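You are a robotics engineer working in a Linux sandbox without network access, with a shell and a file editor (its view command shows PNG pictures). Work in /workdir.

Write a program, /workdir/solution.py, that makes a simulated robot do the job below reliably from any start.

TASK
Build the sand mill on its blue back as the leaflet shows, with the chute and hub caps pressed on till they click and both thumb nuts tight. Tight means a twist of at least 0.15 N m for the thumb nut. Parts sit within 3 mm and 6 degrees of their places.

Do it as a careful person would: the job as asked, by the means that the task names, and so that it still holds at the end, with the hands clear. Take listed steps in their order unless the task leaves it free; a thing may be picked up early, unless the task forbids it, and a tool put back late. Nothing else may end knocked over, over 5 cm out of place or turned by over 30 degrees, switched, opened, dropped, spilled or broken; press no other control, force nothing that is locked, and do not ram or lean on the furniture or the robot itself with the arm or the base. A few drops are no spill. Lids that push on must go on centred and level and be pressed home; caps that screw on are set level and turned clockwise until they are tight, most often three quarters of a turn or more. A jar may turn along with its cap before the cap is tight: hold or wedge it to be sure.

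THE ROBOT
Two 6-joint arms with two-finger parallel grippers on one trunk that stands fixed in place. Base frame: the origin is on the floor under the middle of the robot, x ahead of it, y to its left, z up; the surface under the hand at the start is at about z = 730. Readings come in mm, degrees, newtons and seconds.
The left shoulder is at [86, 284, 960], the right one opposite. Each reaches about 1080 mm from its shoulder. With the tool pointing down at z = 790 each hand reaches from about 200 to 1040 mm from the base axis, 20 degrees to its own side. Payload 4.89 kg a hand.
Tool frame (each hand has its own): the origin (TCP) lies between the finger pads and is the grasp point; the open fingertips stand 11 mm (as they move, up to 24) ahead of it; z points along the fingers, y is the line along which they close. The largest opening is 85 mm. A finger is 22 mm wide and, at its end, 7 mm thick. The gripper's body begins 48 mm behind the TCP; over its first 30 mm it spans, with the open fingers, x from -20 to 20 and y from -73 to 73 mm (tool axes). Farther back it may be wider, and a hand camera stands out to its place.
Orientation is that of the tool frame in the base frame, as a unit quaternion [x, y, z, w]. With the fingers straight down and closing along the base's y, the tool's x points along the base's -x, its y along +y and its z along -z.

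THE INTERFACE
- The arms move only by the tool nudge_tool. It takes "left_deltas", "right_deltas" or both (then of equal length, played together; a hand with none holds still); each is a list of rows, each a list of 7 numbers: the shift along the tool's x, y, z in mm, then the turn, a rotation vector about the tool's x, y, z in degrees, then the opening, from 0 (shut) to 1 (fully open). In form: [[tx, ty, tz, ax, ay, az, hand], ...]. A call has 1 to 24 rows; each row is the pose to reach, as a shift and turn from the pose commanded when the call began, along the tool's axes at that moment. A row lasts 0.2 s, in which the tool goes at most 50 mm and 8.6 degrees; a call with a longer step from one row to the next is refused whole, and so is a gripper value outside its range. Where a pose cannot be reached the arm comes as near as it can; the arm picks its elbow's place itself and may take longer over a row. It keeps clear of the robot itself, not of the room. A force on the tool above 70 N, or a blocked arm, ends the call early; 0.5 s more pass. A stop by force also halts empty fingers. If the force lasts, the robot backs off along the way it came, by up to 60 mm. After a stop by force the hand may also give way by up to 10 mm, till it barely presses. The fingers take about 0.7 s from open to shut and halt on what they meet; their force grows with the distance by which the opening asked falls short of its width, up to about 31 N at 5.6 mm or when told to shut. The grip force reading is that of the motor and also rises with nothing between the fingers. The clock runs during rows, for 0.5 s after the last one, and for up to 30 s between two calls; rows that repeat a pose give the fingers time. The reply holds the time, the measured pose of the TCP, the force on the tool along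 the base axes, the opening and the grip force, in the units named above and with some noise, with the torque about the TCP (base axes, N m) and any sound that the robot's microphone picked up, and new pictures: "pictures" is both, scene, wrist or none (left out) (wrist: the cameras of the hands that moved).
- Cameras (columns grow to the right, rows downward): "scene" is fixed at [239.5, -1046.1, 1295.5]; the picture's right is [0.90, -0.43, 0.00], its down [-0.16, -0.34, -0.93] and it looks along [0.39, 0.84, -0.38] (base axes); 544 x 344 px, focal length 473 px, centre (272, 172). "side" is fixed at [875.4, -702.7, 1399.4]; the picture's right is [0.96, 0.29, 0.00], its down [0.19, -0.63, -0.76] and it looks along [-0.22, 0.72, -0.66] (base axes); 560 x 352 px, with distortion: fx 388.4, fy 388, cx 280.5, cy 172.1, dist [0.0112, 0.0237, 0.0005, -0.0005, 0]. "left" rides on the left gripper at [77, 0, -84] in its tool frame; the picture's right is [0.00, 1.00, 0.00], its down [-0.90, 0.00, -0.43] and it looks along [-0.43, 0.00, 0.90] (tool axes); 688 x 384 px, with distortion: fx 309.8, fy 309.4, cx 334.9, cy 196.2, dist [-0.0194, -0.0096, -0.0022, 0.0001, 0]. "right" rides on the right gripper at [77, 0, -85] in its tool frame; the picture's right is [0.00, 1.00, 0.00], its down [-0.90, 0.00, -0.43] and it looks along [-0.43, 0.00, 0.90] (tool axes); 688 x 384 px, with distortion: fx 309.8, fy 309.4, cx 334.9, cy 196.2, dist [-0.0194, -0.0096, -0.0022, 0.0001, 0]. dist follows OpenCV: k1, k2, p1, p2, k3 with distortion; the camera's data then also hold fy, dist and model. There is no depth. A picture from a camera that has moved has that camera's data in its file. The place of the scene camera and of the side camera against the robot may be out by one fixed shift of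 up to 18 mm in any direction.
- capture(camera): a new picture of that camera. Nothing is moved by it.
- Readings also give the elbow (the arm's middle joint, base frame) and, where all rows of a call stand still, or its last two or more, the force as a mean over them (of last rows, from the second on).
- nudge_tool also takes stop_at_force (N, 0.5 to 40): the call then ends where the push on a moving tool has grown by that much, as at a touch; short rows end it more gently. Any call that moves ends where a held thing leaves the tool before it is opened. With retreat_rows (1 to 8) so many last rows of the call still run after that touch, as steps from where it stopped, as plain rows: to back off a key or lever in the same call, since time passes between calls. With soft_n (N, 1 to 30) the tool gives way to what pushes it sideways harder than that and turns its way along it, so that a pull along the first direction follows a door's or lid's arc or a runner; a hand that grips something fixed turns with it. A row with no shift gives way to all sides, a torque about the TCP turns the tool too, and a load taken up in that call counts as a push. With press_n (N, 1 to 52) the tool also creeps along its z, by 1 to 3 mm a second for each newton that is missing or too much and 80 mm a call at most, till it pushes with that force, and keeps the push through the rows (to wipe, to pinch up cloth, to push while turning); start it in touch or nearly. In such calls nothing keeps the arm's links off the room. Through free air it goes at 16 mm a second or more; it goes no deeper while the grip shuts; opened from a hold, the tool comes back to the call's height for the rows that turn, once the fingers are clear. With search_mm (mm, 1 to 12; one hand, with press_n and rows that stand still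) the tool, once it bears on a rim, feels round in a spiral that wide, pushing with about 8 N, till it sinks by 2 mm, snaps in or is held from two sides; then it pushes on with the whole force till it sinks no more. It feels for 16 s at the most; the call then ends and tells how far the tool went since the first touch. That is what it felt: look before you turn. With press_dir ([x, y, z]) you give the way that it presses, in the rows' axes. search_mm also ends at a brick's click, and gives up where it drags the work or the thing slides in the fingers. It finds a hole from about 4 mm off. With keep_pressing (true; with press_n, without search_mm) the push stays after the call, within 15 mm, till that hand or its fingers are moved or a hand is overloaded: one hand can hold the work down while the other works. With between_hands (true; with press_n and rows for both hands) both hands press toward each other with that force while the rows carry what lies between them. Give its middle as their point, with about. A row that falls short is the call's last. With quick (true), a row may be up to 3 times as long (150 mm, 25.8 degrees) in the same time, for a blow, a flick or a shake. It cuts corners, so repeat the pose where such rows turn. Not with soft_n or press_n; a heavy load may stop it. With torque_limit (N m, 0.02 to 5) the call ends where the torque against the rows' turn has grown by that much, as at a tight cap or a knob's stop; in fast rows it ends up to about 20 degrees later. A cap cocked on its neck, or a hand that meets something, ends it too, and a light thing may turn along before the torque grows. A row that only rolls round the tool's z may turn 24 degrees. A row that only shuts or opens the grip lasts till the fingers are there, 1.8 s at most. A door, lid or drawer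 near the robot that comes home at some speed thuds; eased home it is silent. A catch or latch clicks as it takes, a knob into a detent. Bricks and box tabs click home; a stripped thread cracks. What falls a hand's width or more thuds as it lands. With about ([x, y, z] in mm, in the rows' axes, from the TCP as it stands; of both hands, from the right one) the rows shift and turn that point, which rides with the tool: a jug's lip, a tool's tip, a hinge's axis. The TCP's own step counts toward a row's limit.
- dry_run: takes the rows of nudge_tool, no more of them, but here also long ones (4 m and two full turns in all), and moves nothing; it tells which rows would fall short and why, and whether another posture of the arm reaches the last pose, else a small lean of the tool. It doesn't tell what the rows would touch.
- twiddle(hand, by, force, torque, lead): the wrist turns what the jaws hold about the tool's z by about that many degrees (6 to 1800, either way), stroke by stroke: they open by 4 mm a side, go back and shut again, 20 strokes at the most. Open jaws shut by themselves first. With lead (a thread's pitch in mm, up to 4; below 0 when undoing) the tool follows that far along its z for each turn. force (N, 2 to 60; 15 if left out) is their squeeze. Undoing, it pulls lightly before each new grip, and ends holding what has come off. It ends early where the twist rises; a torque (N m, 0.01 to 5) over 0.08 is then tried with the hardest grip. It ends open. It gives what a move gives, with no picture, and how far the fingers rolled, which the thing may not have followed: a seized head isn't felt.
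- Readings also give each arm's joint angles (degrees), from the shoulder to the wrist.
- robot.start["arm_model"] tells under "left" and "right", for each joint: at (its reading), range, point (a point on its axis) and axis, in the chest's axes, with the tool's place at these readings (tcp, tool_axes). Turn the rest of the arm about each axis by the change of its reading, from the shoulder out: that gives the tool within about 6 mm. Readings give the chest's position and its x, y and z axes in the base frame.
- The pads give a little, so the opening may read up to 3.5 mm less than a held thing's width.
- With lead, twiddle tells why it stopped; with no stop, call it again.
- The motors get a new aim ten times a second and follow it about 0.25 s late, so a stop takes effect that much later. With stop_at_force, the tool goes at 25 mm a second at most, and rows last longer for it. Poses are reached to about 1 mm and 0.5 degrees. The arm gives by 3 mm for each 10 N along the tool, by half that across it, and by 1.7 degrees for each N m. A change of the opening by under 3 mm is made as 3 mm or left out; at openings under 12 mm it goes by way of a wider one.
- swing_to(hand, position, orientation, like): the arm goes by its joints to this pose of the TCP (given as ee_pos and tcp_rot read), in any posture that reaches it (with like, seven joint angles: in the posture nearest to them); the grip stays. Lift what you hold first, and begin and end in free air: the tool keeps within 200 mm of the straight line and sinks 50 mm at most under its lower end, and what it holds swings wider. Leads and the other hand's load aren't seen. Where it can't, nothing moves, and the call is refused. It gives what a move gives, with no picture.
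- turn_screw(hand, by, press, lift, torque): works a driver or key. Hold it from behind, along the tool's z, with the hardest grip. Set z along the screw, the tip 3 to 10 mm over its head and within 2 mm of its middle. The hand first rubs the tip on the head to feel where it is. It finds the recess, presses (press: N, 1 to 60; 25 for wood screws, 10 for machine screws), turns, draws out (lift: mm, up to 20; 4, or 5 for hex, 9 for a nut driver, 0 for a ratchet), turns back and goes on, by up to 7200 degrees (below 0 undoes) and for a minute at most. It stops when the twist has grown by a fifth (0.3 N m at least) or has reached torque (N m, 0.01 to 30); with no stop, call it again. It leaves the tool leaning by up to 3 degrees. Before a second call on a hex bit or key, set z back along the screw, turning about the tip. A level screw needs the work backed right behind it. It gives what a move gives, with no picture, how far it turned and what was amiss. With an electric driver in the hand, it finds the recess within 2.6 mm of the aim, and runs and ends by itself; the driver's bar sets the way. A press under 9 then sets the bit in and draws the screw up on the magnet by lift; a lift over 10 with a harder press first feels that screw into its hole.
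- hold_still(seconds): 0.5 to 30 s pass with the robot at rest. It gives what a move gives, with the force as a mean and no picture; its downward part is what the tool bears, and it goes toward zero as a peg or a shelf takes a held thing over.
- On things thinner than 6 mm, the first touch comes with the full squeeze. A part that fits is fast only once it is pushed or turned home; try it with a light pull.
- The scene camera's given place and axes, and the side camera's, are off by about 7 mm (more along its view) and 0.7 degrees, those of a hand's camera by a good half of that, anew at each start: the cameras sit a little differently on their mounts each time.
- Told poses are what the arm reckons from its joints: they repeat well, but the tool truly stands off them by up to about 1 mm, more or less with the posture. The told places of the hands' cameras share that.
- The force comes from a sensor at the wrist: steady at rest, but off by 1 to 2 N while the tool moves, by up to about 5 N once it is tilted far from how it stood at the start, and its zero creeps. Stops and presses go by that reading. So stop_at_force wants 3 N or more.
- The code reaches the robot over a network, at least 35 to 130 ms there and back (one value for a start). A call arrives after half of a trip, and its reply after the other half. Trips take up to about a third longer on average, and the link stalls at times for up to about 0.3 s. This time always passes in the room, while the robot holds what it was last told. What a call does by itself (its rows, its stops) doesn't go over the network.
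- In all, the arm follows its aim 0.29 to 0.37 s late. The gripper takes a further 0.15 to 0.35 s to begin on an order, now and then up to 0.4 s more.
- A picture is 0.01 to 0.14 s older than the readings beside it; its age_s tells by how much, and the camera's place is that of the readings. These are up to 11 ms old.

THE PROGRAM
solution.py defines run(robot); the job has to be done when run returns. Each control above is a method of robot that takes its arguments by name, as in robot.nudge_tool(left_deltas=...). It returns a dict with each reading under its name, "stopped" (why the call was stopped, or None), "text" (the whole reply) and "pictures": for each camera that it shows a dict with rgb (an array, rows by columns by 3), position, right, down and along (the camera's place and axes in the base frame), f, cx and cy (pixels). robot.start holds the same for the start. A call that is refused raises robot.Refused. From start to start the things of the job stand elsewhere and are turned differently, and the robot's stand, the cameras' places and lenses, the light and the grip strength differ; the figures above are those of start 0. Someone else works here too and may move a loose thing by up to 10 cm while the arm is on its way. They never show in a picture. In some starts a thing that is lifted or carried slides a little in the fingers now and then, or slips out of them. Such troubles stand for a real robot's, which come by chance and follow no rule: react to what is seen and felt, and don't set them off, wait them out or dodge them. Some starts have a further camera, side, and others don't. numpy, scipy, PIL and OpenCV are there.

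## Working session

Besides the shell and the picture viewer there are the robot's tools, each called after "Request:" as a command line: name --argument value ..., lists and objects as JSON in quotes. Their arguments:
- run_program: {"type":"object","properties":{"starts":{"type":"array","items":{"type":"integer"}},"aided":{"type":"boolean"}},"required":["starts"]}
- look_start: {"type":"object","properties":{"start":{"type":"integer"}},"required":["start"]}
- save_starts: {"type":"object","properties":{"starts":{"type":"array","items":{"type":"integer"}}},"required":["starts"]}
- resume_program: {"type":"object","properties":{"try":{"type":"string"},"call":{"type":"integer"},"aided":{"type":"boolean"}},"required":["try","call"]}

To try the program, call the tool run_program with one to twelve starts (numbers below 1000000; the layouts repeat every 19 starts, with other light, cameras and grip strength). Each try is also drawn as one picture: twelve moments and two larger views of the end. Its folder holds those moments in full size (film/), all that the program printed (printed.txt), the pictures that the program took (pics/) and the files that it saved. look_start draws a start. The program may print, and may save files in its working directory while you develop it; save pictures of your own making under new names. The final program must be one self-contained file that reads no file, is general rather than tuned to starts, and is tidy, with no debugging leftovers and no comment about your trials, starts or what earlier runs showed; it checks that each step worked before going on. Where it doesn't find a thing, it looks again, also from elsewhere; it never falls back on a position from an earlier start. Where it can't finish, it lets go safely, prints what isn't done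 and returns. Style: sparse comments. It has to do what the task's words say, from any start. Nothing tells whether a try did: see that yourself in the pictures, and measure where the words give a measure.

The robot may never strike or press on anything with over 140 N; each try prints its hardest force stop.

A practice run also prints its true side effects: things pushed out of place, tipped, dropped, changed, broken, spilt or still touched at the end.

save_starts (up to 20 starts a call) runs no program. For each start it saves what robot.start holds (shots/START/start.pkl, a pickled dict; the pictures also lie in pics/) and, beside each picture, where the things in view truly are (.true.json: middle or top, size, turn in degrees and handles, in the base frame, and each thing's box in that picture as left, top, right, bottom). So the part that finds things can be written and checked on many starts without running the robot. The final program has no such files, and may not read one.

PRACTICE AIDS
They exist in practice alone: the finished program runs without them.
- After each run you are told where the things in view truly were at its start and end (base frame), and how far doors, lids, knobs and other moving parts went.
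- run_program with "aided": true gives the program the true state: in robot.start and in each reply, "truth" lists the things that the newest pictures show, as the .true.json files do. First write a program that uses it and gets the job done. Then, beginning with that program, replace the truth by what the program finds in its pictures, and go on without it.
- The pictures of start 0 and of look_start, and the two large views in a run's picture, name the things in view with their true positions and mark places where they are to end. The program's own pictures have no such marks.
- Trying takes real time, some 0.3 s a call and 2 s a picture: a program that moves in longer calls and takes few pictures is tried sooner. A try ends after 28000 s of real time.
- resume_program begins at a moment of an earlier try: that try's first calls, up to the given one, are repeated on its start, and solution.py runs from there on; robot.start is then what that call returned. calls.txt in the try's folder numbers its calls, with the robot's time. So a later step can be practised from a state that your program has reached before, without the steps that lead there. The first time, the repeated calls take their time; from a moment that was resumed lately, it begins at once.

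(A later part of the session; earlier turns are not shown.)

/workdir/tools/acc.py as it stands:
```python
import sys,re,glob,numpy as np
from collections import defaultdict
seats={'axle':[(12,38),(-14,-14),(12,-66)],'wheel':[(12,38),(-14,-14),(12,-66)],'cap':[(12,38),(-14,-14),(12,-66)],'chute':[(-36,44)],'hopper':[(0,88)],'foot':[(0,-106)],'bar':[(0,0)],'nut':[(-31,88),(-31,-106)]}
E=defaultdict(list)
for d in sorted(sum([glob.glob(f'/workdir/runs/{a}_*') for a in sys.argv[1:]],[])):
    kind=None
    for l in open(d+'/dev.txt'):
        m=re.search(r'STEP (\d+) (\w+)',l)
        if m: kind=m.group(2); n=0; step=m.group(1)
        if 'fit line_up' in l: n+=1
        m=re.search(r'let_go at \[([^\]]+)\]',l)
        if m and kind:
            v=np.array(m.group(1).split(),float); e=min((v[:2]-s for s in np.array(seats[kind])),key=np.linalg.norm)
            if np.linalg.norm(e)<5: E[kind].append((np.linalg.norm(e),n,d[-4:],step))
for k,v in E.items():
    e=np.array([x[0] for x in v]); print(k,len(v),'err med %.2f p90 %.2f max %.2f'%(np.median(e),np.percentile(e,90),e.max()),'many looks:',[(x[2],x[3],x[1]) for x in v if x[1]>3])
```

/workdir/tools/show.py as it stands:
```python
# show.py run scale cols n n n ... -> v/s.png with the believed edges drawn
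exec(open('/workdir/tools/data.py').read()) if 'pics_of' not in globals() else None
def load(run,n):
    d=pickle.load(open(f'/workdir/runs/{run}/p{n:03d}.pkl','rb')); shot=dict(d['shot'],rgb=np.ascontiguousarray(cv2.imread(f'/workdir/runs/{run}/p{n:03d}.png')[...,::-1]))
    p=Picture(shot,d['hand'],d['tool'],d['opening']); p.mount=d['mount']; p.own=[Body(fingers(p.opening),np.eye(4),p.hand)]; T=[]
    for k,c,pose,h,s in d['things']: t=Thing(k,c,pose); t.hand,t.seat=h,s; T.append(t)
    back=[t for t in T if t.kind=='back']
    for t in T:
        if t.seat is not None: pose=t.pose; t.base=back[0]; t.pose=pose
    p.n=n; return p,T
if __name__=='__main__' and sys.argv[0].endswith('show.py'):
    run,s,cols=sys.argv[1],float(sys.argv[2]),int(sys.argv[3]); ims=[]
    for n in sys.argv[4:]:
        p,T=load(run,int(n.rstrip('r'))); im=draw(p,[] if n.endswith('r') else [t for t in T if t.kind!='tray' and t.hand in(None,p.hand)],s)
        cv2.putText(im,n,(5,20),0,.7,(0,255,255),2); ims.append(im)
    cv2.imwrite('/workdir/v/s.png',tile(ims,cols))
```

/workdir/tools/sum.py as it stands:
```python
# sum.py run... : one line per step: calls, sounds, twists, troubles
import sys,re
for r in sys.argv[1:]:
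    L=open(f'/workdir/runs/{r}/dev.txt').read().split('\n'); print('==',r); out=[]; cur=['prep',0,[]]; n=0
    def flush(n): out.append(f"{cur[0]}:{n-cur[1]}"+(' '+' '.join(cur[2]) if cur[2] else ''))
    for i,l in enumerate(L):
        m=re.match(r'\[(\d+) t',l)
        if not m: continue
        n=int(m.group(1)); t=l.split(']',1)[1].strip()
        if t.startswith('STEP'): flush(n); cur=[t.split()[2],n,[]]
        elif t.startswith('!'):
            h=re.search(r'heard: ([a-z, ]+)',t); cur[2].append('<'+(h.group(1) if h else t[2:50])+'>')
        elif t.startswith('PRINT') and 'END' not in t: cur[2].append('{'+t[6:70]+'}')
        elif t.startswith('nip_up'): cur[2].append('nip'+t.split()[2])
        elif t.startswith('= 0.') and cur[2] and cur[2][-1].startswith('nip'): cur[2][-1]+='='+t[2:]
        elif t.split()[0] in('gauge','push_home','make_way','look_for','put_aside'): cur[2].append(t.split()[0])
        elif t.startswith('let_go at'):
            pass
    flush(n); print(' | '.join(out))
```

Request:
run_program --starts '[2000,2001,2002,2003,2004,2005,2006,2007,2008,2009,2010,2011]'

```text
start 2000: the program ran to its end; ended at 1068 s after 556 calls; force stops 0; side effects: none; picture: runs/037_start2000/film.png
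truly, at the start (base frame, mm): sand mill back middle [787.0, 55.0, 762.0], turned 120.0 degrees; cross bar middle [764.0, -205.0, 748.0], turned -94.0 degrees; steel axle middle [668.0, 391.0, 760.0], turned -90.0 degrees; red paddle wheel middle [874.0, 221.0, 749.0], turned -62.0 degrees; steel axle middle [668.0, 341.0, 760.0], turned -90.0 degrees; yellow paddle wheel middle [859.0, 326.0, 749.0], turned 146.0 degrees; steel axle middle [668.0, 291.0, 760.0], turned -90.0 degrees; green paddle wheel middle [756.0, 330.0, 749.0], turned -171.0 degrees; sand hopper middle [834.0, -314.0, 754.0], turned 12.0 degrees; mill foot middle [766.0, -324.0, 754.0], turned -94.0 degrees; hub cap middle [789.0, 412.0, 740.0], turned -146.0 degrees; hub cap middle [760.0, 212.0, 740.0], turned -57.0 degrees; hub cap middle [699.0, 242.0, 740.0], turned -126.0 degrees; sand chute middle [700.0, -357.0, 751.0], turned -94.0 degrees; thumb nut middle [671.0, -262.0, 741.0], turned -173.0 degrees; thumb nut middle [656.0, -343.0, 741.0], turned -94.0 degrees
truly, at the end (base frame, mm): sand mill back middle [727.0, 18.0, 762.0], turned 68.0 degrees; cross bar middle [732.0, 5.0, 782.0], turned 68.0 degrees; steel axle middle [734.0, 0.0, 761.0], turned -127.0 degrees; red paddle wheel middle [696.0, 44.0, 758.0], turned -112.0 degrees; steel axle middle [792.0, 5.0, 761.0], turned -112.0 degrees; yellow paddle wheel middle [734.0, 0.0, 758.0], turned 99.0 degrees; steel axle middle [696.0, 44.0, 761.0], turned -112.0 degrees; green paddle wheel middle [792.0, 5.0, 758.0], turned 173.0 degrees; sand hopper middle [636.0, 54.0, 755.0], turned 68.0 degrees; mill foot middle [829.0, -22.0, 755.0], turned 69.0 degrees; hub cap middle [734.0, -1.0, 788.0], turned -107.0 degrees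; hub cap middle [792.0, 4.0, 788.0], turned -3.0 degrees; hub cap middle [696.0, 43.0, 788.0], turned -147.0 degrees; sand chute middle [681.0, 1.0, 752.0], turned 68.0 degrees; thumb nut middle [633.0, 22.0, 789.0], turned 162.0 degrees; thumb nut middle [813.0, -50.0, 789.0], turned -25.0 degrees
END 0 left; t 1068 real 2228

start 2001: the program ran to its end; ended at 1089 s after 585 calls; force stops 0; side effects: none; picture: runs/037_start2001/film.png
truly, at the start (base frame, mm): sand mill back middle [769.0, 95.0, 762.0], turned 109.0 degrees; cross bar middle [751.0, -143.0, 748.0], turned -85.0 degrees; steel axle middle [673.0, 441.0, 760.0], turned -90.0 degrees; red paddle wheel middle [1003.0, 478.0, 745.0], turned -88.0 degrees; steel axle middle [673.0, 391.0, 760.0], turned -90.0 degrees; yellow paddle wheel middle [854.0, 466.0, 749.0], turned 133.0 degrees; steel axle middle [673.0, 341.0, 760.0], turned -90.0 degrees; green paddle wheel middle [830.0, 384.0, 749.0], turned -15.0 degrees; sand hopper middle [842.0, -259.0, 754.0], turned -85.0 degrees; mill foot middle [771.0, -260.0, 754.0], turned -85.0 degrees; hub cap middle [649.0, 472.0, 740.0], turned -157.0 degrees; hub cap middle [774.0, 258.0, 740.0], turned -123.0 degrees; hub cap middle [727.0, 332.0, 740.0], turned 44.0 degrees; sand chute middle [711.0, -302.0, 751.0], turned -85.0 degrees; thumb nut middle [674.0, -220.0, 741.0], turned 81.0 degrees; thumb nut middle [665.0, -295.0, 741.0], turned -85.0 degrees
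truly, at the end (base frame, mm): sand mill back middle [760.0, 86.0, 762.0], turned 39.0 degrees; cross bar middle [758.0, 73.0, 782.0], turned 40.0 degrees; steel axle middle [745.0, 122.0, 761.0], turned -109.0 degrees; red paddle wheel middle [745.0, 123.0, 758.0], turned -81.0 degrees; steel axle middle [758.0, 66.0, 761.0], turned -110.0 degrees; yellow paddle wheel middle [758.0, 66.0, 758.0], turned 159.0 degrees; steel axle middle [812.0, 42.0, 761.0], turned -95.0 degrees; green paddle wheel middle [811.0, 42.0, 758.0], turned -94.0 degrees; sand hopper middle [698.0, 161.0, 755.0], turned 39.0 degrees; mill foot middle [830.0, 1.0, 755.0], turned 39.0 degrees; hub cap middle [811.0, 43.0, 788.0], turned -141.0 degrees; hub cap middle [757.0, 66.0, 788.0], turned -59.0 degrees; hub cap middle [744.0, 123.0, 788.0], turned 34.0 degrees; sand chute middle [712.0, 92.0, 752.0], turned 39.0 degrees; thumb nut middle [804.0, -16.0, 789.0], turned 104.0 degrees; thumb nut middle [680.0, 134.0, 789.0], turned -129.0 degrees
END 0 left; t 1088 real 2327

start 2002: the program ran to its end; ended at 1172 s after 605 calls; force stops 0; side effects: none; picture: runs/037_start2002/film.png
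truly, at the start (base frame, mm): sand mill back middle [907.0, 136.0, 762.0], turned 101.0 degrees; cross bar middle [864.0, -103.0, 748.0], turned -92.0 degrees; steel axle middle [773.0, 491.0, 760.0], turned -90.0 degrees; red paddle wheel middle [1057.0, 454.0, 745.0], turned -116.0 degrees; steel axle middle [773.0, 441.0, 760.0], turned -90.0 degrees; yellow paddle wheel middle [900.0, 506.0, 749.0], turned 99.0 degrees; steel axle middle [773.0, 391.0, 760.0], turned -90.0 degrees; green paddle wheel middle [908.0, 416.0, 749.0], turned -56.0 degrees; sand hopper middle [949.0, -258.0, 754.0], turned 82.0 degrees; mill foot middle [871.0, -222.0, 754.0], turned -92.0 degrees; hub cap middle [830.0, 390.0, 740.0], turned 119.0 degrees; hub cap middle [888.0, 339.0, 740.0], turned -90.0 degrees; hub cap middle [782.0, 249.0, 736.0], turned 99.0 degrees; sand chute middle [806.0, -257.0, 751.0], turned -92.0 degrees; thumb nut middle [820.0, 19.0, 737.0], turned 10.0 degrees; thumb nut middle [761.0, -244.0, 741.0], turned -92.0 degrees
truly, at the end (base frame, mm): sand mill back middle [754.0, 100.0, 762.0], turned 4.0 degrees; cross bar middle [744.0, 90.0, 782.0], turned 4.0 degrees; steel axle middle [770.0, 35.0, 761.0], turned -127.0 degrees; red paddle wheel middle [764.0, 138.0, 758.0], turned -116.0 degrees; steel axle middle [763.0, 138.0, 761.0], turned -116.0 degrees; yellow paddle wheel middle [741.0, 84.0, 758.0], turned -56.0 degrees; steel axle middle [741.0, 85.0, 761.0], turned -116.0 degrees; green paddle wheel middle [770.0, 35.0, 758.0], turned -80.0 degrees; sand hopper middle [747.0, 197.0, 755.0], turned 4.0 degrees; mill foot middle [762.0, -9.0, 755.0], turned 4.0 degrees; hub cap middle [762.0, 139.0, 788.0], turned 101.0 degrees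; hub cap middle [740.0, 85.0, 788.0], turned -97.0 degrees; hub cap middle [769.0, 35.0, 788.0], turned 8.0 degrees; sand chute middle [719.0, 133.0, 752.0], turned 3.0 degrees; thumb nut middle [717.0, 185.0, 789.0], turned -36.0 degrees; thumb nut middle [730.0, -8.0, 789.0], turned -101.0 degrees
END 0 left; t 1172 real 2319

start 2003: the program ran to its end; ended at 1033 s after 560 calls; force stops 0; side effects: none; picture: runs/037_start2003/film.png
truly, at the start (base frame, mm): sand mill back middle [900.0, 147.0, 762.0], turned 111.0 degrees; cross bar middle [868.0, -92.0, 748.0], turned -90.0 degrees; steel axle middle [773.0, 491.0, 760.0], turned -90.0 degrees; red paddle wheel middle [970.0, 321.0, 749.0], turned 87.0 degrees; steel axle middle [773.0, 441.0, 760.0], turned -90.0 degrees; yellow paddle wheel middle [946.0, 491.0, 749.0], turned -73.0 degrees; steel axle middle [773.0, 391.0, 760.0], turned -90.0 degrees; green paddle wheel middle [840.0, 405.0, 749.0], turned -146.0 degrees; sand hopper middle [949.0, -214.0, 754.0], turned -90.0 degrees; mill foot middle [878.0, -210.0, 754.0], turned -90.0 degrees; hub cap middle [843.0, 486.0, 740.0], turned -90.0 degrees; hub cap middle [912.0, 352.0, 740.0], turned 86.0 degrees; hub cap middle [822.0, 313.0, 740.0], turned -76.0 degrees; sand chute middle [815.0, -248.0, 751.0], turned -90.0 degrees; thumb nut middle [770.0, -176.0, 741.0], turned -90.0 degrees; thumb nut middle [770.0, -236.0, 741.0], turned -90.0 degrees
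truly, at the end (base frame, mm): sand mill back middle [757.0, 112.0, 762.0], turned 0.0 degrees; cross bar middle [746.0, 104.0, 782.0], turned 0.0 degrees; steel axle middle [769.0, 47.0, 761.0], turned -130.0 degrees; red paddle wheel middle [769.0, 151.0, 758.0], turned 120.0 degrees; steel axle middle [768.0, 151.0, 761.0], turned -105.0 degrees; yellow paddle wheel middle [743.0, 99.0, 758.0], turned 165.0 degrees; steel axle middle [742.0, 99.0, 761.0], turned -120.0 degrees; green paddle wheel middle [768.0, 47.0, 758.0], turned -180.0 degrees; sand hopper middle [756.0, 209.0, 755.0], turned 0.0 degrees; mill foot middle [757.0, 3.0, 755.0], turned 0.0 degrees; hub cap middle [768.0, 151.0, 788.0], turned -120.0 degrees; hub cap middle [742.0, 99.0, 788.0], turned 72.0 degrees; hub cap middle [768.0, 47.0, 788.0], turned -26.0 degrees; sand chute middle [724.0, 148.0, 752.0], turned 0.0 degrees; thumb nut middle [725.0, 200.0, 789.0], turned -21.0 degrees; thumb nut middle [726.0, 6.0, 789.0], turned -103.0 degrees
END 0 left; t 1033 real 2073

start 2004: the program ran to its end; ended at 1087 s after 556 calls; force stops 0; side effects: none; picture: runs/037_start2004/film.png
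truly, at the start (base frame, mm): sand mill back middle [749.0, 53.0, 762.0], turned 66.0 degrees; cross bar middle [735.0, -157.0, 748.0], turned -87.0 degrees; steel axle middle [673.0, 441.0, 760.0], turned -90.0 degrees; red paddle wheel middle [859.0, 287.0, 749.0], turned 93.0 degrees; steel axle middle [673.0, 391.0, 760.0], turned -90.0 degrees; yellow paddle wheel middle [863.0, 373.0, 749.0], turned 128.0 degrees; steel axle middle [673.0, 341.0, 760.0], turned -90.0 degrees; green paddle wheel middle [768.0, 369.0, 749.0], turned -108.0 degrees; sand hopper middle [830.0, -280.0, 754.0], turned -43.0 degrees; mill foot middle [752.0, -275.0, 754.0], turned -87.0 degrees; hub cap middle [659.0, 482.0, 740.0], turned -21.0 degrees; hub cap middle [777.0, 208.0, 736.0], turned -122.0 degrees; hub cap middle [682.0, 194.0, 736.0], turned -20.0 degrees; sand chute middle [690.0, -315.0, 751.0], turned -87.0 degrees; thumb nut middle [704.0, -232.0, 741.0], turned 82.0 degrees; thumb nut middle [645.0, -306.0, 741.0], turned -87.0 degrees
truly, at the end (base frame, mm): sand mill back middle [738.0, 53.0, 762.0], turned 56.0 degrees; cross bar middle [740.0, 40.0, 782.0], turned 56.0 degrees; steel axle middle [713.0, 85.0, 761.0], turned -125.0 degrees; red paddle wheel middle [714.0, 84.0, 758.0], turned 56.0 degrees; yellow paddle wheel middle [742.0, 33.0, 758.0], turned 116.0 degrees; steel axle middle [799.0, 26.0, 761.0], turned -124.0 degrees; green paddle wheel middle [799.0, 27.0, 758.0], turned -124.0 degrees; sand hopper middle [658.0, 108.0, 755.0], turned 56.0 degrees; mill foot middle [829.0, -8.0, 755.0], turned 56.0 degrees; hub cap middle [799.0, 26.0, 788.0], turned -135.0 degrees; hub cap middle [741.0, 34.0, 788.0], turned -84.0 degrees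; hub cap middle [713.0, 84.0, 788.0], turned -53.0 degrees; sand chute middle [690.0, 46.0, 752.0], turned 55.0 degrees; thumb nut middle [648.0, 77.0, 789.0], turned 66.0 degrees; thumb nut middle [808.0, -32.0, 789.0], turned -45.0 degrees; hopper tray middle [739.0, -229.0, 737.0], turned -87.0 degrees
END 0 left; t 1087 real 2149

start 2005: the program ran to its end; ended at 1122 s after 582 calls; force stops 0; side effects: none; picture: runs/037_start2005/film.png
truly, at the start (base frame, mm): sand mill back middle [825.0, -21.0, 762.0], turned -16.0 degrees; cross bar middle [769.0, -245.0, 748.0], turned -89.0 degrees; steel axle middle [673.0, 341.0, 760.0], turned -90.0 degrees; red paddle wheel middle [825.0, 176.0, 749.0], turned 147.0 degrees; steel axle middle [673.0, 291.0, 760.0], turned -90.0 degrees; yellow paddle wheel middle [846.0, 341.0, 749.0], turned -73.0 degrees; steel axle middle [673.0, 241.0, 760.0], turned -90.0 degrees; green paddle wheel middle [751.0, 273.0, 749.0], turned 173.0 degrees; sand hopper middle [854.0, -334.0, 754.0], turned -99.0 degrees; mill foot middle [781.0, -364.0, 754.0], turned -89.0 degrees; hub cap middle [849.0, 265.0, 740.0], turned 176.0 degrees; hub cap middle [749.0, 160.0, 740.0], turned 110.0 degrees; hub cap middle [690.0, 153.0, 740.0], turned 17.0 degrees; sand chute middle [718.0, -402.0, 751.0], turned -89.0 degrees; thumb nut middle [689.0, -323.0, 741.0], turned -33.0 degrees; thumb nut middle [673.0, -391.0, 741.0], turned -89.0 degrees
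truly, at the end (base frame, mm): sand mill back middle [774.0, -30.0, 762.0], turned -31.0 degrees; cross bar middle [761.0, -33.0, 782.0], turned -31.0 degrees; steel axle middle [751.0, -93.0, 761.0], turned -124.0 degrees; red paddle wheel middle [804.0, -3.0, 758.0], turned 59.0 degrees; steel axle middle [755.0, -35.0, 761.0], turned -120.0 degrees; yellow paddle wheel middle [755.0, -34.0, 758.0], turned -16.0 degrees; steel axle middle [804.0, -3.0, 761.0], turned -106.0 degrees; green paddle wheel middle [751.0, -93.0, 758.0], turned 149.0 degrees; sand hopper middle [824.0, 53.0, 755.0], turned -31.0 degrees; mill foot middle [718.0, -124.0, 755.0], turned -31.0 degrees; hub cap middle [803.0, -3.0, 788.0], turned 158.0 degrees; hub cap middle [754.0, -35.0, 788.0], turned 133.0 degrees; hub cap middle [750.0, -93.0, 788.0], turned 71.0 degrees; sand chute middle [764.0, 17.0, 752.0], turned -31.0 degrees; thumb nut middle [693.0, -105.0, 789.0], turned -53.0 degrees; thumb nut middle [792.0, 61.0, 789.0], turned -65.0 degrees
END 0 left; t 1122 real 2276

start 2006: the program ran to its end; ended at 1098 s after 533 calls; force stops 0; side effects: none; picture: runs/037_start2006/film.png
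truly, at the start (base frame, mm): sand mill back middle [744.0, -26.0, 762.0], turned -133.0 degrees; cross bar middle [768.0, -242.0, 748.0], turned -90.0 degrees; steel axle middle [673.0, 341.0, 760.0], turned -90.0 degrees; red paddle wheel middle [826.0, 231.0, 749.0], turned 48.0 degrees; steel axle middle [673.0, 291.0, 760.0], turned -90.0 degrees; yellow paddle wheel middle [773.0, 366.0, 749.0], turned 164.0 degrees; steel axle middle [673.0, 241.0, 760.0], turned -90.0 degrees; green paddle wheel middle [724.0, 260.0, 749.0], turned 113.0 degrees; sand hopper middle [948.0, -342.0, 750.0], turned -84.0 degrees; mill foot middle [778.0, -360.0, 754.0], turned -90.0 degrees; hub cap middle [890.0, 254.0, 740.0], turned 15.0 degrees; hub cap middle [751.0, 153.0, 740.0], turned -168.0 degrees; hub cap middle [710.0, 150.0, 740.0], turned 3.0 degrees; sand chute middle [715.0, -397.0, 751.0], turned -90.0 degrees; thumb nut middle [670.0, -326.0, 741.0], turned -90.0 degrees; thumb nut middle [670.0, -386.0, 741.0], turned -90.0 degrees
truly, at the end (base frame, mm): sand mill back middle [744.0, -27.0, 762.0], turned -134.0 degrees; cross bar middle [745.0, -14.0, 782.0], turned -134.0 degrees; steel axle middle [688.0, 10.0, 761.0], turned -103.0 degrees; red paddle wheel middle [764.0, -62.0, 758.0], turned -14.0 degrees; steel axle middle [744.0, -7.0, 761.0], turned -105.0 degrees; yellow paddle wheel middle [744.0, -7.0, 758.0], turned 46.0 degrees; steel axle middle [763.0, -62.0, 761.0], turned -103.0 degrees; green paddle wheel middle [688.0, 10.0, 758.0], turned 107.0 degrees; sand hopper middle [814.0, -94.0, 755.0], turned -134.0 degrees; mill foot middle [665.0, 48.0, 755.0], turned -134.0 degrees; hub cap middle [765.0, -62.0, 788.0], turned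 -13.0 degrees; hub cap middle [745.0, -8.0, 788.0], turned -112.0 degrees; hub cap middle [689.0, 10.0, 788.0], turned 55.0 degrees; sand chute middle [793.0, -28.0, 752.0], turned -134.0 degrees; thumb nut middle [829.0, -66.0, 789.0], turned -125.0 degrees; thumb nut middle [689.0, 69.0, 789.0], turned -57.0 degrees
END 0 left; t 1098 real 2290

start 2007: the program ran to its end; ended at 1100 s after 577 calls; force stops 0; side effects: none; picture: runs/037_start2007/film.png
truly, at the start (base frame, mm): sand mill back middle [919.0, 71.0, 762.0], turned 69.0 degrees; cross bar middle [878.0, -137.0, 748.0], turned 86.0 degrees; steel axle middle [773.0, 441.0, 760.0], turned -90.0 degrees; red paddle wheel middle [943.0, 291.0, 749.0], turned -90.0 degrees; steel axle middle [773.0, 391.0, 760.0], turned -90.0 degrees; yellow paddle wheel middle [928.0, 427.0, 749.0], turned -1.0 degrees; steel axle middle [773.0, 341.0, 760.0], turned -90.0 degrees; green paddle wheel middle [848.0, 368.0, 749.0], turned -42.0 degrees; sand hopper middle [941.0, -258.0, 754.0], turned -88.0 degrees; mill foot middle [871.0, -257.0, 754.0], turned -88.0 degrees; hub cap middle [838.0, 464.0, 740.0], turned 37.0 degrees; hub cap middle [874.0, 252.0, 740.0], turned 35.0 degrees; hub cap middle [778.0, 201.0, 736.0], turned -118.0 degrees; sand chute middle [808.0, -296.0, 751.0], turned -88.0 degrees; thumb nut middle [817.0, -219.0, 741.0], turned -22.0 degrees; thumb nut middle [763.0, -287.0, 741.0], turned -88.0 degrees
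truly, at the end (base frame, mm): sand mill back middle [759.0, 67.0, 762.0], turned 11.0 degrees; cross bar middle [751.0, 56.0, 782.0], turned 11.0 degrees; red paddle wheel middle [763.0, 107.0, 758.0], turned -78.0 degrees; yellow paddle wheel middle [748.0, 50.0, 758.0], turned -48.0 degrees; green paddle wheel middle [784.0, 5.0, 758.0], turned -64.0 degrees; sand hopper middle [740.0, 161.0, 755.0], turned 11.0 degrees; mill foot middle [781.0, -41.0, 755.0], turned 11.0 degrees; hub cap middle [747.0, 51.0, 788.0], turned 78.0 degrees; hub cap middle [783.0, 5.0, 788.0], turned 101.0 degrees; hub cap middle [763.0, 107.0, 788.0], turned -144.0 degrees; sand chute middle [720.0, 95.0, 752.0], turned 11.0 degrees; thumb nut middle [711.0, 147.0, 789.0], turned -100.0 degrees; thumb nut middle [750.0, -43.0, 789.0], turned -86.0 degrees
END 0 left; t 1100 real 2198

start 2008: the program ran to its end; ended at 1081 s after 558 calls; force stops 0; side effects: none; picture: runs/037_start2008/film.png
truly, at the start (base frame, mm): sand mill back middle [950.0, -39.0, 762.0], turned -7.0 degrees; cross bar middle [868.0, -242.0, 748.0], turned -90.0 degrees; steel axle middle [796.0, 342.0, 760.0], turned -94.0 degrees; red paddle wheel middle [959.0, 198.0, 749.0], turned -88.0 degrees; steel axle middle [793.0, 293.0, 760.0], turned -94.0 degrees; yellow paddle wheel middle [955.0, 288.0, 749.0], turned 160.0 degrees; steel axle middle [789.0, 243.0, 760.0], turned -94.0 degrees; green paddle wheel middle [864.0, 261.0, 749.0], turned 22.0 degrees; sand hopper middle [924.0, -482.0, 750.0], turned -169.0 degrees; mill foot middle [878.0, -360.0, 754.0], turned -90.0 degrees; hub cap middle [809.0, 374.0, 740.0], turned 164.0 degrees; hub cap middle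 [796.0, 186.0, 740.0], turned -97.0 degrees; hub cap middle [894.0, 145.0, 740.0], turned 78.0 degrees; sand chute middle [815.0, -398.0, 751.0], turned -90.0 degrees; thumb nut middle [770.0, -326.0, 741.0], turned -90.0 degrees; thumb nut middle [770.0, -386.0, 741.0], turned -90.0 degrees
truly, at the end (base frame, mm): sand mill back middle [747.0, -16.0, 762.0], turned 0.0 degrees; cross bar middle [738.0, -25.0, 782.0], turned -1.0 degrees; steel axle middle [759.0, 22.0, 761.0], turned -121.0 degrees; red paddle wheel middle [759.0, 22.0, 758.0], turned -120.0 degrees; steel axle middle [758.0, -82.0, 761.0], turned -136.0 degrees; yellow paddle wheel middle [732.0, -30.0, 758.0], turned 60.0 degrees; steel axle middle [733.0, -30.0, 761.0], turned -121.0 degrees; green paddle wheel middle [758.0, -83.0, 758.0], turned -15.0 degrees; sand hopper middle [748.0, 81.0, 755.0], turned 0.0 degrees; mill foot middle [746.0, -125.0, 755.0], turned 0.0 degrees; hub cap middle [733.0, -30.0, 788.0], turned 48.0 degrees; hub cap middle [760.0, 22.0, 788.0], turned -111.0 degrees; hub cap middle [759.0, -82.0, 788.0], turned 131.0 degrees; sand chute middle [714.0, 20.0, 752.0], turned -1.0 degrees; thumb nut middle [716.0, 73.0, 789.0], turned -173.0 degrees; thumb nut middle [715.0, -121.0, 789.0], turned -96.0 degrees
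END 0 left; t 1081 real 2246

start 2009: the program ran to its end; ended at 1179 s after 615 calls; force stops 0; side effects: none; picture: runs/037_start2009/film.png
truly, at the start (base frame, mm): sand mill back middle [806.0, -36.0, 762.0], turned 109.0 degrees; cross bar middle [820.0, -242.0, 748.0], turned -92.0 degrees; steel axle middle [750.0, 336.0, 760.0], turned -91.0 degrees; red paddle wheel middle [918.0, 184.0, 749.0], turned -91.0 degrees; steel axle middle [750.0, 286.0, 760.0], turned -91.0 degrees; yellow paddle wheel middle [855.0, 347.0, 749.0], turned 108.0 degrees; steel axle middle [749.0, 236.0, 760.0], turned -91.0 degrees; green paddle wheel middle [929.0, 317.0, 749.0], turned 2.0 degrees; sand hopper middle [908.0, -398.0, 754.0], turned 23.0 degrees; mill foot middle [827.0, -361.0, 754.0], turned -92.0 degrees; hub cap middle [755.0, 374.0, 740.0], turned -73.0 degrees; hub cap middle [843.0, 145.0, 740.0], turned -145.0 degrees; hub cap middle [794.0, 199.0, 740.0], turned -3.0 degrees; sand chute middle [761.0, -395.0, 751.0], turned -92.0 degrees; thumb nut middle [719.0, -323.0, 741.0], turned -92.0 degrees; thumb nut middle [717.0, -383.0, 741.0], turned -92.0 degrees
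truly, at the end (base frame, mm): sand mill back middle [725.0, -22.0, 762.0], turned 169.0 degrees; cross bar middle [737.0, -15.0, 782.0], turned 169.0 degrees; steel axle middle [726.0, 45.0, 761.0], turned -116.0 degrees; red paddle wheel middle [705.0, -57.0, 758.0], turned -101.0 degrees; yellow paddle wheel middle [742.0, -11.0, 758.0], turned 109.0 degrees; green paddle wheel middle [726.0, 45.0, 758.0], turned -11.0 degrees; sand hopper middle [706.0, -117.0, 755.0], turned 169.0 degrees; mill foot middle [746.0, 86.0, 755.0], turned 169.0 degrees; hub cap middle [742.0, -11.0, 788.0], turned -16.0 degrees; hub cap middle [727.0, 45.0, 788.0], turned -91.0 degrees; hub cap middle [707.0, -57.0, 788.0], turned -21.0 degrees; sand chute middle [750.0, -63.0, 752.0], turned 167.0 degrees; thumb nut middle [738.0, -114.0, 789.0], turned 175.0 degrees; thumb nut middle [776.0, 76.0, 789.0], turned -113.0 degrees; hopper tray middle [818.0, -314.0, 737.0], turned -92.0 degrees
Trying again: the chute slipped out of the hand.
END 0 left; t 1179 real 2285

start 2010: the program ran to its end; ended at 1178 s after 635 calls; force stops 0; side effects: none; picture: runs/037_start2010/film.png
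truly, at the start (base frame, mm): sand mill back middle [819.0, -17.0, 762.0], turned -139.0 degrees; cross bar middle [787.0, -258.0, 748.0], turned -101.0 degrees; steel axle middle [673.0, 341.0, 760.0], turned -90.0 degrees; red paddle wheel middle [973.0, 252.0, 745.0], turned 172.0 degrees; steel axle middle [673.0, 291.0, 760.0], turned -90.0 degrees; yellow paddle wheel middle [846.0, 341.0, 749.0], turned -73.0 degrees; steel axle middle [673.0, 241.0, 760.0], turned -90.0 degrees; green paddle wheel middle [761.0, 247.0, 749.0], turned 101.0 degrees; sand hopper middle [842.0, -394.0, 754.0], turned -101.0 degrees; mill foot middle [773.0, -376.0, 754.0], turned -101.0 degrees; hub cap middle [708.0, 317.0, 740.0], turned -1.0 degrees; hub cap middle [753.0, 186.0, 740.0], turned -90.0 degrees; hub cap middle [672.0, 155.0, 740.0], turned 54.0 degrees; sand chute middle [703.0, -400.0, 751.0], turned -101.0 degrees; thumb nut middle [719.0, -311.0, 741.0], turned 20.0 degrees; thumb nut middle [662.0, -380.0, 741.0], turned -101.0 degrees
truly, at the end (base frame, mm): sand mill back middle [780.0, -28.0, 762.0], turned -134.0 degrees; cross bar middle [781.0, -15.0, 782.0], turned -134.0 degrees; steel axle middle [724.0, 9.0, 761.0], turned -119.0 degrees; red paddle wheel middle [800.0, -63.0, 758.0], turned 106.0 degrees; steel axle middle [780.0, -8.0, 761.0], turned -104.0 degrees; yellow paddle wheel middle [780.0, -9.0, 758.0], turned -74.0 degrees; steel axle middle [799.0, -63.0, 761.0], turned -103.0 degrees; green paddle wheel middle [724.0, 8.0, 758.0], turned 106.0 degrees; sand hopper middle [850.0, -95.0, 755.0], turned -133.0 degrees; mill foot middle [701.0, 48.0, 755.0], turned -133.0 degrees; hub cap middle [781.0, -9.0, 788.0], turned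 -34.0 degrees; hub cap middle [801.0, -63.0, 788.0], turned -125.0 degrees; hub cap middle [725.0, 9.0, 788.0], turned 104.0 degrees; sand chute middle [829.0, -29.0, 752.0], turned -135.0 degrees; thumb nut middle [725.0, 67.0, 789.0], turned 9.0 degrees; thumb nut middle [865.0, -66.0, 789.0], turned -131.0 degrees
END 0 left; t 1178 real 2409

start 2011: the program ran to its end; ended at 1083 s after 594 calls; force stops 0; side effects: none; picture: runs/037_start2011/film.png
truly, at the start (base frame, mm): sand mill back middle [833.0, 56.0, 762.0], turned -111.0 degrees; cross bar middle [817.0, -145.0, 748.0], turned -81.0 degrees; red paddle wheel middle [1038.0, 486.0, 745.0], turned 32.0 degrees; steel axle middle [723.0, 391.0, 760.0], turned -90.0 degrees; yellow paddle wheel middle [896.0, 441.0, 749.0], turned -73.0 degrees; steel axle middle [723.0, 341.0, 760.0], turned -90.0 degrees; green paddle wheel middle [891.0, 360.0, 749.0], turned -25.0 degrees; sand hopper middle [930.0, -269.0, 754.0], turned -55.0 degrees; mill foot middle [845.0, -261.0, 754.0], turned -81.0 degrees; hub cap middle [754.0, 391.0, 740.0], turned -50.0 degrees; hub cap middle [741.0, 186.0, 736.0], turned 83.0 degrees; hub cap middle [897.0, 215.0, 736.0], turned 97.0 degrees; sand chute middle [788.0, -308.0, 751.0], turned -81.0 degrees; thumb nut middle [775.0, -222.0, 741.0], turned 27.0 degrees; thumb nut middle [742.0, -303.0, 741.0], turned -81.0 degrees; wheel tray middle [818.0, 366.0, 738.0], turned -90.0 degrees
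truly, at the end (base frame, mm): sand mill back middle [725.0, 57.0, 762.0], turned -2.0 degrees; cross bar middle [715.0, 48.0, 782.0], turned -2.0 degrees; red paddle wheel middle [738.0, 94.0, 758.0], turned -3.0 degrees; yellow paddle wheel middle [709.0, 43.0, 758.0], turned 178.0 degrees; green paddle wheel middle [734.0, -9.0, 758.0], turned -62.0 degrees; sand hopper middle [728.0, 154.0, 755.0], turned -2.0 degrees; mill foot middle [721.0, -52.0, 755.0], turned -2.0 degrees; hub cap middle [738.0, 94.0, 788.0], turned -75.0 degrees; hub cap middle [710.0, 44.0, 788.0], turned 84.0 degrees; hub cap middle [734.0, -9.0, 788.0], turned 156.0 degrees; sand chute middle [693.0, 94.0, 752.0], turned -2.0 degrees; thumb nut middle [690.0, -48.0, 789.0], turned 41.0 degrees; thumb nut middle [697.0, 146.0, 789.0], turned -8.0 degrees; wheel tray middle [818.0, 366.0, 738.0], turned -90.0 degrees
END 0 left; t 1083 real 2035
```

```bash
cd /workdir; cp -r src old/src_o; python3 tools/sum.py $(cd runs; ls -d 037_*) | sed 's/| \(axle\|wheel\|hopper\|foot\|bar\):2[0-9] \(|\)/|/g; s/| \(axle\|wheel\|hopper\|foot\|bar\):2[0-9] \(|\)/|/g; s/| [a-z]*:2[0-9] <snap *>/s/g'; python3 tools/acc.py 037
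```

```text
== 037_start2000
prep:43 s | hopper:23 | nut:76 | nut:134 nip5=0.26 nip5=0.24 s s s
== 037_start2001
prep:43 s | hopper:23 | foot:33 | nut:77 | nut:151 nip5=0.33 nip5=0.26 s s s
== 037_start2002
prep:59 put_aside | chute:45 look_for <snap> | hopper:39 make_way put_aside | nut:80 | nut:126 nip5=0.29 nip5=0.29 s s s
== 037_start2003
prep:53 s | hopper:23 | nut:78 | nut:123 nip5=0.32 nip5=0.28 s s s
== 037_start2004
prep:43 s | hopper:23 | nut:76 | nut:125 nip5=0.31 nip5=0.28 s s | cap:31 <snap>
== 037_start2005
prep:47 s | hopper:23 | nut:76 | nut:128 nip5=0.29 nip5=0.30 s | cap:43 look_for <snap> s
== 037_start2006
prep:30 s | hopper:23 | nut:76 | nut:124 nip5=0.30 nip5=0.29 s s s
== 037_start2007
prep:69 put_aside s | hopper:23 | nut:77 | nut:123 nip5=0.30 nip5=0.29 s s s
== 037_start2008
prep:48 s | hopper:23 | nut:79 | nut:122 nip5=0.32 nip5=0.33 s s s
== 037_start2009
prep:53 | chute:18 <stopped in row 5 (right hand): the held thing le> {Trying again: the chute slipped out of the hand.} | chute:11 push_home <snap> | wheel:39 | wheel:36 | wheel:36 | nut:79 | nut:123 nip5=0.29 nip5=0.29 s s | cap:31 <snap>
== 037_start2010
prep:47 s | hopper:23 | nut:76 | nut:128 nip5=0.26 nip5=0.29 | cap:43 look_for <snap> s | cap:91 <snap>
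== 037_start2011
prep:59 put_aside s | hopper:29 | nut:76 | nut:148 look_for nip5=0.26 nip5=0.34 s s s
axle 36 err med 0.41 p90 0.74 max 0.92 many looks: [('2005', '1', 4)]
chute 11 err med 0.76 p90 1.08 max 1.30 many looks: []
wheel 36 err med 0.44 p90 0.67 max 0.86 many looks: []
hopper 12 err med 0.44 p90 0.77 max 0.92 many looks: [('2011', '7', 4)]
foot 12 err med 0.43 p90 0.72 max 0.80 many looks: [('2001', '8', 6), ('2004', '8', 4)]
bar 12 err med 0.36 p90 0.70 max 0.92 many looks: []
nut 24 err med 0.25 p90 0.67 max 1.62 many looks: [('2001', '11', 8)]
cap 36 err med 0.81 p90 1.35 max 2.70 many looks: [('2010', '14', 24)]
```

```bash
cd /workdir; sed -n '/STEP 14/,$p' runs/037_start2010/dev.txt | sed 's/chute.*bar s/bar s/; s/ nut s.*//' | cut -c1-150 | awk 'NR<20 || NR>56'; n=$(grep 'STEP 14' runs/037_start2010/dev.txt | head -1 | sed 's/\[\([0-9]*\).*/\1/'); awk -v n=$n '$1>n+12 && /stop_at_force/ && $4!~/^[1-5]r/' runs/037_start2010/calls_dev.txt | sed 's/{.*}//; s/T\[.*stopped in/ stop/' | cut -c1-130
```

```text
[544 t1042 r2098] STEP 14 cap purple
[544 t1042 r2106]  plan l cap 9.6 lean 0 head -65/-6 goal lean 0 w21.6 8.9s
[544 t1042 r2116]  plan r cap inf None 10.0s
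[544 t1042 r2116] inspect l cap[671.8 154.6 734.   12.1] [671.6 158.6 763.3   0. ]
[546 t1057 r2130]   fit shows p126 cap [ 0.1 -0.2  0.   0.   0.  -0. ] s0.78 l0.80 
[546 t1057 r2131]   fit shows p126 cap [-0.2  0.   0.   0.   0.   0. ] s0.80 l0.80 
[546 t1057 r2131]   fit trace_rim p126 rim [-1.3 -0.6  0.   0.   0.  -0. ] s0.94  
[546 t1057 r2131]  = True
[546 t1057 r2146]  plan l cap 8.6 lean 0 head -64/-6 goal lean 0 w21.6 14.7s
[546 t1057 r2152]  plan r cap inf None 5.8s
[546 t1057 r2152] reach_for l cap[671.7 154.4 734.   12.1] [671.7 154.4 763.3  72.6] 31
[549 t1072 r2168]   fit shows p127 cap [ 0.5 -0.1  0.   0.   0.   2.4] s0.94 l0.86 
[550 t1074 r2170]  = True
[555 t1082 r2185]  held p128 [-0.4  0.1 -1.   0.1  0.2  0. ] s0.86/77 l0.83 w22.0
[555 t1082 r2186]  fit fit_back p128 back [ 0.7 -0.4  0.   0.   0.   0. ] s0.99/250 bar s0.91/550
[558 t1086 r2192]  held p129 [-0.1 -0.  -0.   0.1 -0.4 -0. ] s0.89/76 l0.84 w22.0
[558 t1086 r2193]  fit line_up p129 back [-0.2 -0.1  0.   0.   0.   0.1] s0.98/202 bar s0.71/414
[560 t1087 r2196]  held p130 [ 0.1  0.  -0.  -0.   0.2 -0. ] s0.89/76 l0.85 w22.0
[560 t1087 r2197]  fit line_up p130 back [-0.1  0.3  0.   0.   0.   0.1] s0.98/188 bar s0.73/410
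[612 t1144 r2326]  fit line_up p149 back [-0.  -0.   0.   0.   0.   0.1] s0.99/190 bar s0.75/406
[615 t1147 r2334]  held p150 [-0.1 -0.1  0.1  0.1 -0.2 -0. ] s0.88/74 l0.85 w22.0
[615 t1147 r2334]  fit line_up p150 back [-0.1  0.1  0.   0.   0.  -0. ] s0.98/183 bar s0.70/383
[618 t1150 r2341]  held p151 [ 0.   0.  -0.  -0.1  0.  -0. ] s0.89/75 l0.85 w22.0
[618 t1150 r2341]  fit line_up p151 back [-0.  -0.2  0.   0.   0.   0. ] s0.97/202 bar s0.76/411
[621 t1154 r2350]  held p152 [ 0.1 -0.  -0.1  0.1 -0.  -0. ] s0.92/74 l0.87 w22.0
[621 t1154 r2350]  fit line_up p152 back [ 0.1  0.1  0.   0.   0.  -0. ] s0.96/192 bar s0.74/369
[622 t1156 r2363] ! heard: snap
[622 t1156 r2363]  press 14 0 -> z810.4 j6 -16.3 F[-3.8 -0.  12.2] Tz 0.01 w22.0 
[622 t1156 r2363]  let_go at [  10.3  -63.9   52.4   -1.2    1.  -165. ]
[625 t1161 r2392] confirm cap[724.1   7.2 782.4  61.8]
[628 t1164 r2396]   fit fit_back p153 back [-2.6  1.4  0.   0.   0.  -0.6] s0.99/374 bar s0.88/734
[628 t1164 r2396]   fit confirm p153 cap [-0.1  0.   0.   0.   0.  -0. ] s0.50 l0.67 seat error [-0.2  0.1 -0.   0.   0.  -0. ]
[630 t1168 r2400]   fit fit_back p154 back [ 0.3 -0.   0.   0.   0.   0. ] s1.00/390 bar s0.82/729
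[630 t1168 r2400]   fit confirm p154 cap [ 0.  -0.   0.   0.1 -0.1 -0. ] s0.97 l0.83 seat error [ 0.8 -1.3  1.1  0.1 -0.1 -0. ]
[630 t1168 r2400]  = True
[630 t1168 r2400] recover True
[635 t1178 r2409] PRINT END 0 left; t 1178 real 2409
557 t1085.6 l 7r [ 0.1 -0.2 21.  -0.  -0.1  0.1  0. ]  -> [721.4, 7.5, 822.1] F[0.2, -1.1, -1.0] T[0.17, 0.04, 0.02] w22.0 j6 -16.
562 t1090.8 l 8r [ 0.2 -0.2 12.2  0.  -0.   0.   0. ]  -> [719.5, 7.2, 816.1] F[0.0, -1.5, -0.1]  stop row 5 (left hand): the forc
570 t1099.2 l 8r [ 0.1 -0.2 12.2 -0.1  0.1 -0.1  0. ]  -> [719.9, 7.5, 816.7] F[0.3, -1.6, 0.5]  stop row 5 (left hand): the force
576 t1106.1 l 8r [ 0.3 -0.1 12.3  0.1 -0.1  0.1  0. ]  -> [721.1, 5.7, 816.3] F[-0.1, -1.6, -0.1]  stop row 5 (left hand): the for
584 t1114.6 l 8r [ 0.2 -0.3 12.3 -0.   0.   0.1  0. ]  -> [719.1, 8.2, 816.3] F[0.4, -1.7, 0.2]  stop row 5 (left hand): the force
592 t1123.2 l 8r [ 0.1 -0.2 12.3  0.1  0.  -0.   0. ]  -> [720.4, 8.3, 816.2] F[-0.1, -1.6, 0.4]  stop row 5 (left hand): the forc
600 t1131.7 l 8r [ 0.1 -0.  12.2 -0.1 -0.  -0.   0. ]  -> [719.1, 6.1, 816.4] F[0.0, -1.9, 0.2]  stop row 5 (left hand): the force
608 t1140.3 l 8r [ 0.1 -0.1 12.2 -0.   0.  -0.   0. ]  -> [721.2, 6.4, 816.6] F[-0.2, -1.2, 0.3]  stop row 5 (left hand): the forc
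614 t1147.0 l 8r [ 0.2 -0.2 12.4  0.  -0.   0.1  0. ]  -> [718.3, 8.4, 816.4] F[0.6, -1.7, 0.5]  stop row 5 (left hand): the force
620 t1154.0 l 8r [ 0.1 -0.1 12.5  0.   0.  -0.1  0. ]  -> [721.7, 7.6, 811.8] F[0.1, -1.7, 0.4]  stop row 7 (left hand): the force
```

```bash
cd /workdir; sed -n '/STEP 14/,$p' runs/037_start2010/dev.txt | grep 'fit line_up\|fit fit_back' | sed 's/chute.*bar s/bar s/; s/ nut s.*//; s/.*fit //' | cut -c1-90 | head -14; python3 tools/show.py 037_start2010 1 2 128 129 151 153
```

```text
fit_back p128 back [ 0.7 -0.4  0.   0.   0.   0. ] s0.99/250 bar s0.91/550
line_up p129 back [-0.2 -0.1  0.   0.   0.   0.1] s0.98/202 bar s0.71/414
line_up p130 back [-0.1  0.3  0.   0.   0.   0.1] s0.98/188 bar s0.73/410
line_up p131 back [ 0.1 -0.2  0.   0.   0.  -0.1] s0.95/204 bar s0.93/382
line_up p132 back [-0.1  0.1  0.   0.   0.   0.1] s0.99/193 bar s0.74/413
line_up p133 back [ 0.2 -0.1  0.   0.   0.   0. ] s0.96/204 bar s0.74/404
line_up p134 back [-0.2  0.3  0.   0.   0.  -0.1] s0.99/183 bar s0.72/394
line_up p135 back [ 0.2 -0.   0.   0.   0.   0. ] s0.96/199 bar s0.70/400
line_up p136 back [-0.1 -0.1  0.   0.   0.  -0. ] s0.95/197 bar s0.73/387
line_up p137 back [ 0.3 -0.1  0.   0.   0.  -0. ] s0.94/204 bar s0.93/403
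line_up p138 back [-0.7  0.   0.   0.   0.   0.1] s1.00/192 bar s0.73/411
line_up p139 back [ 0.5  0.1  0.   0.   0.  -0.1] s0.96/190 bar s0.93/378
line_up p140 back [-0.  0.  0.  0.  0. -0.] s0.98/191 bar s0.74/406
line_up p141 back [-0.1  0.2  0.   0.   0.   0.1] s0.99/189 bar s0.73/404
```

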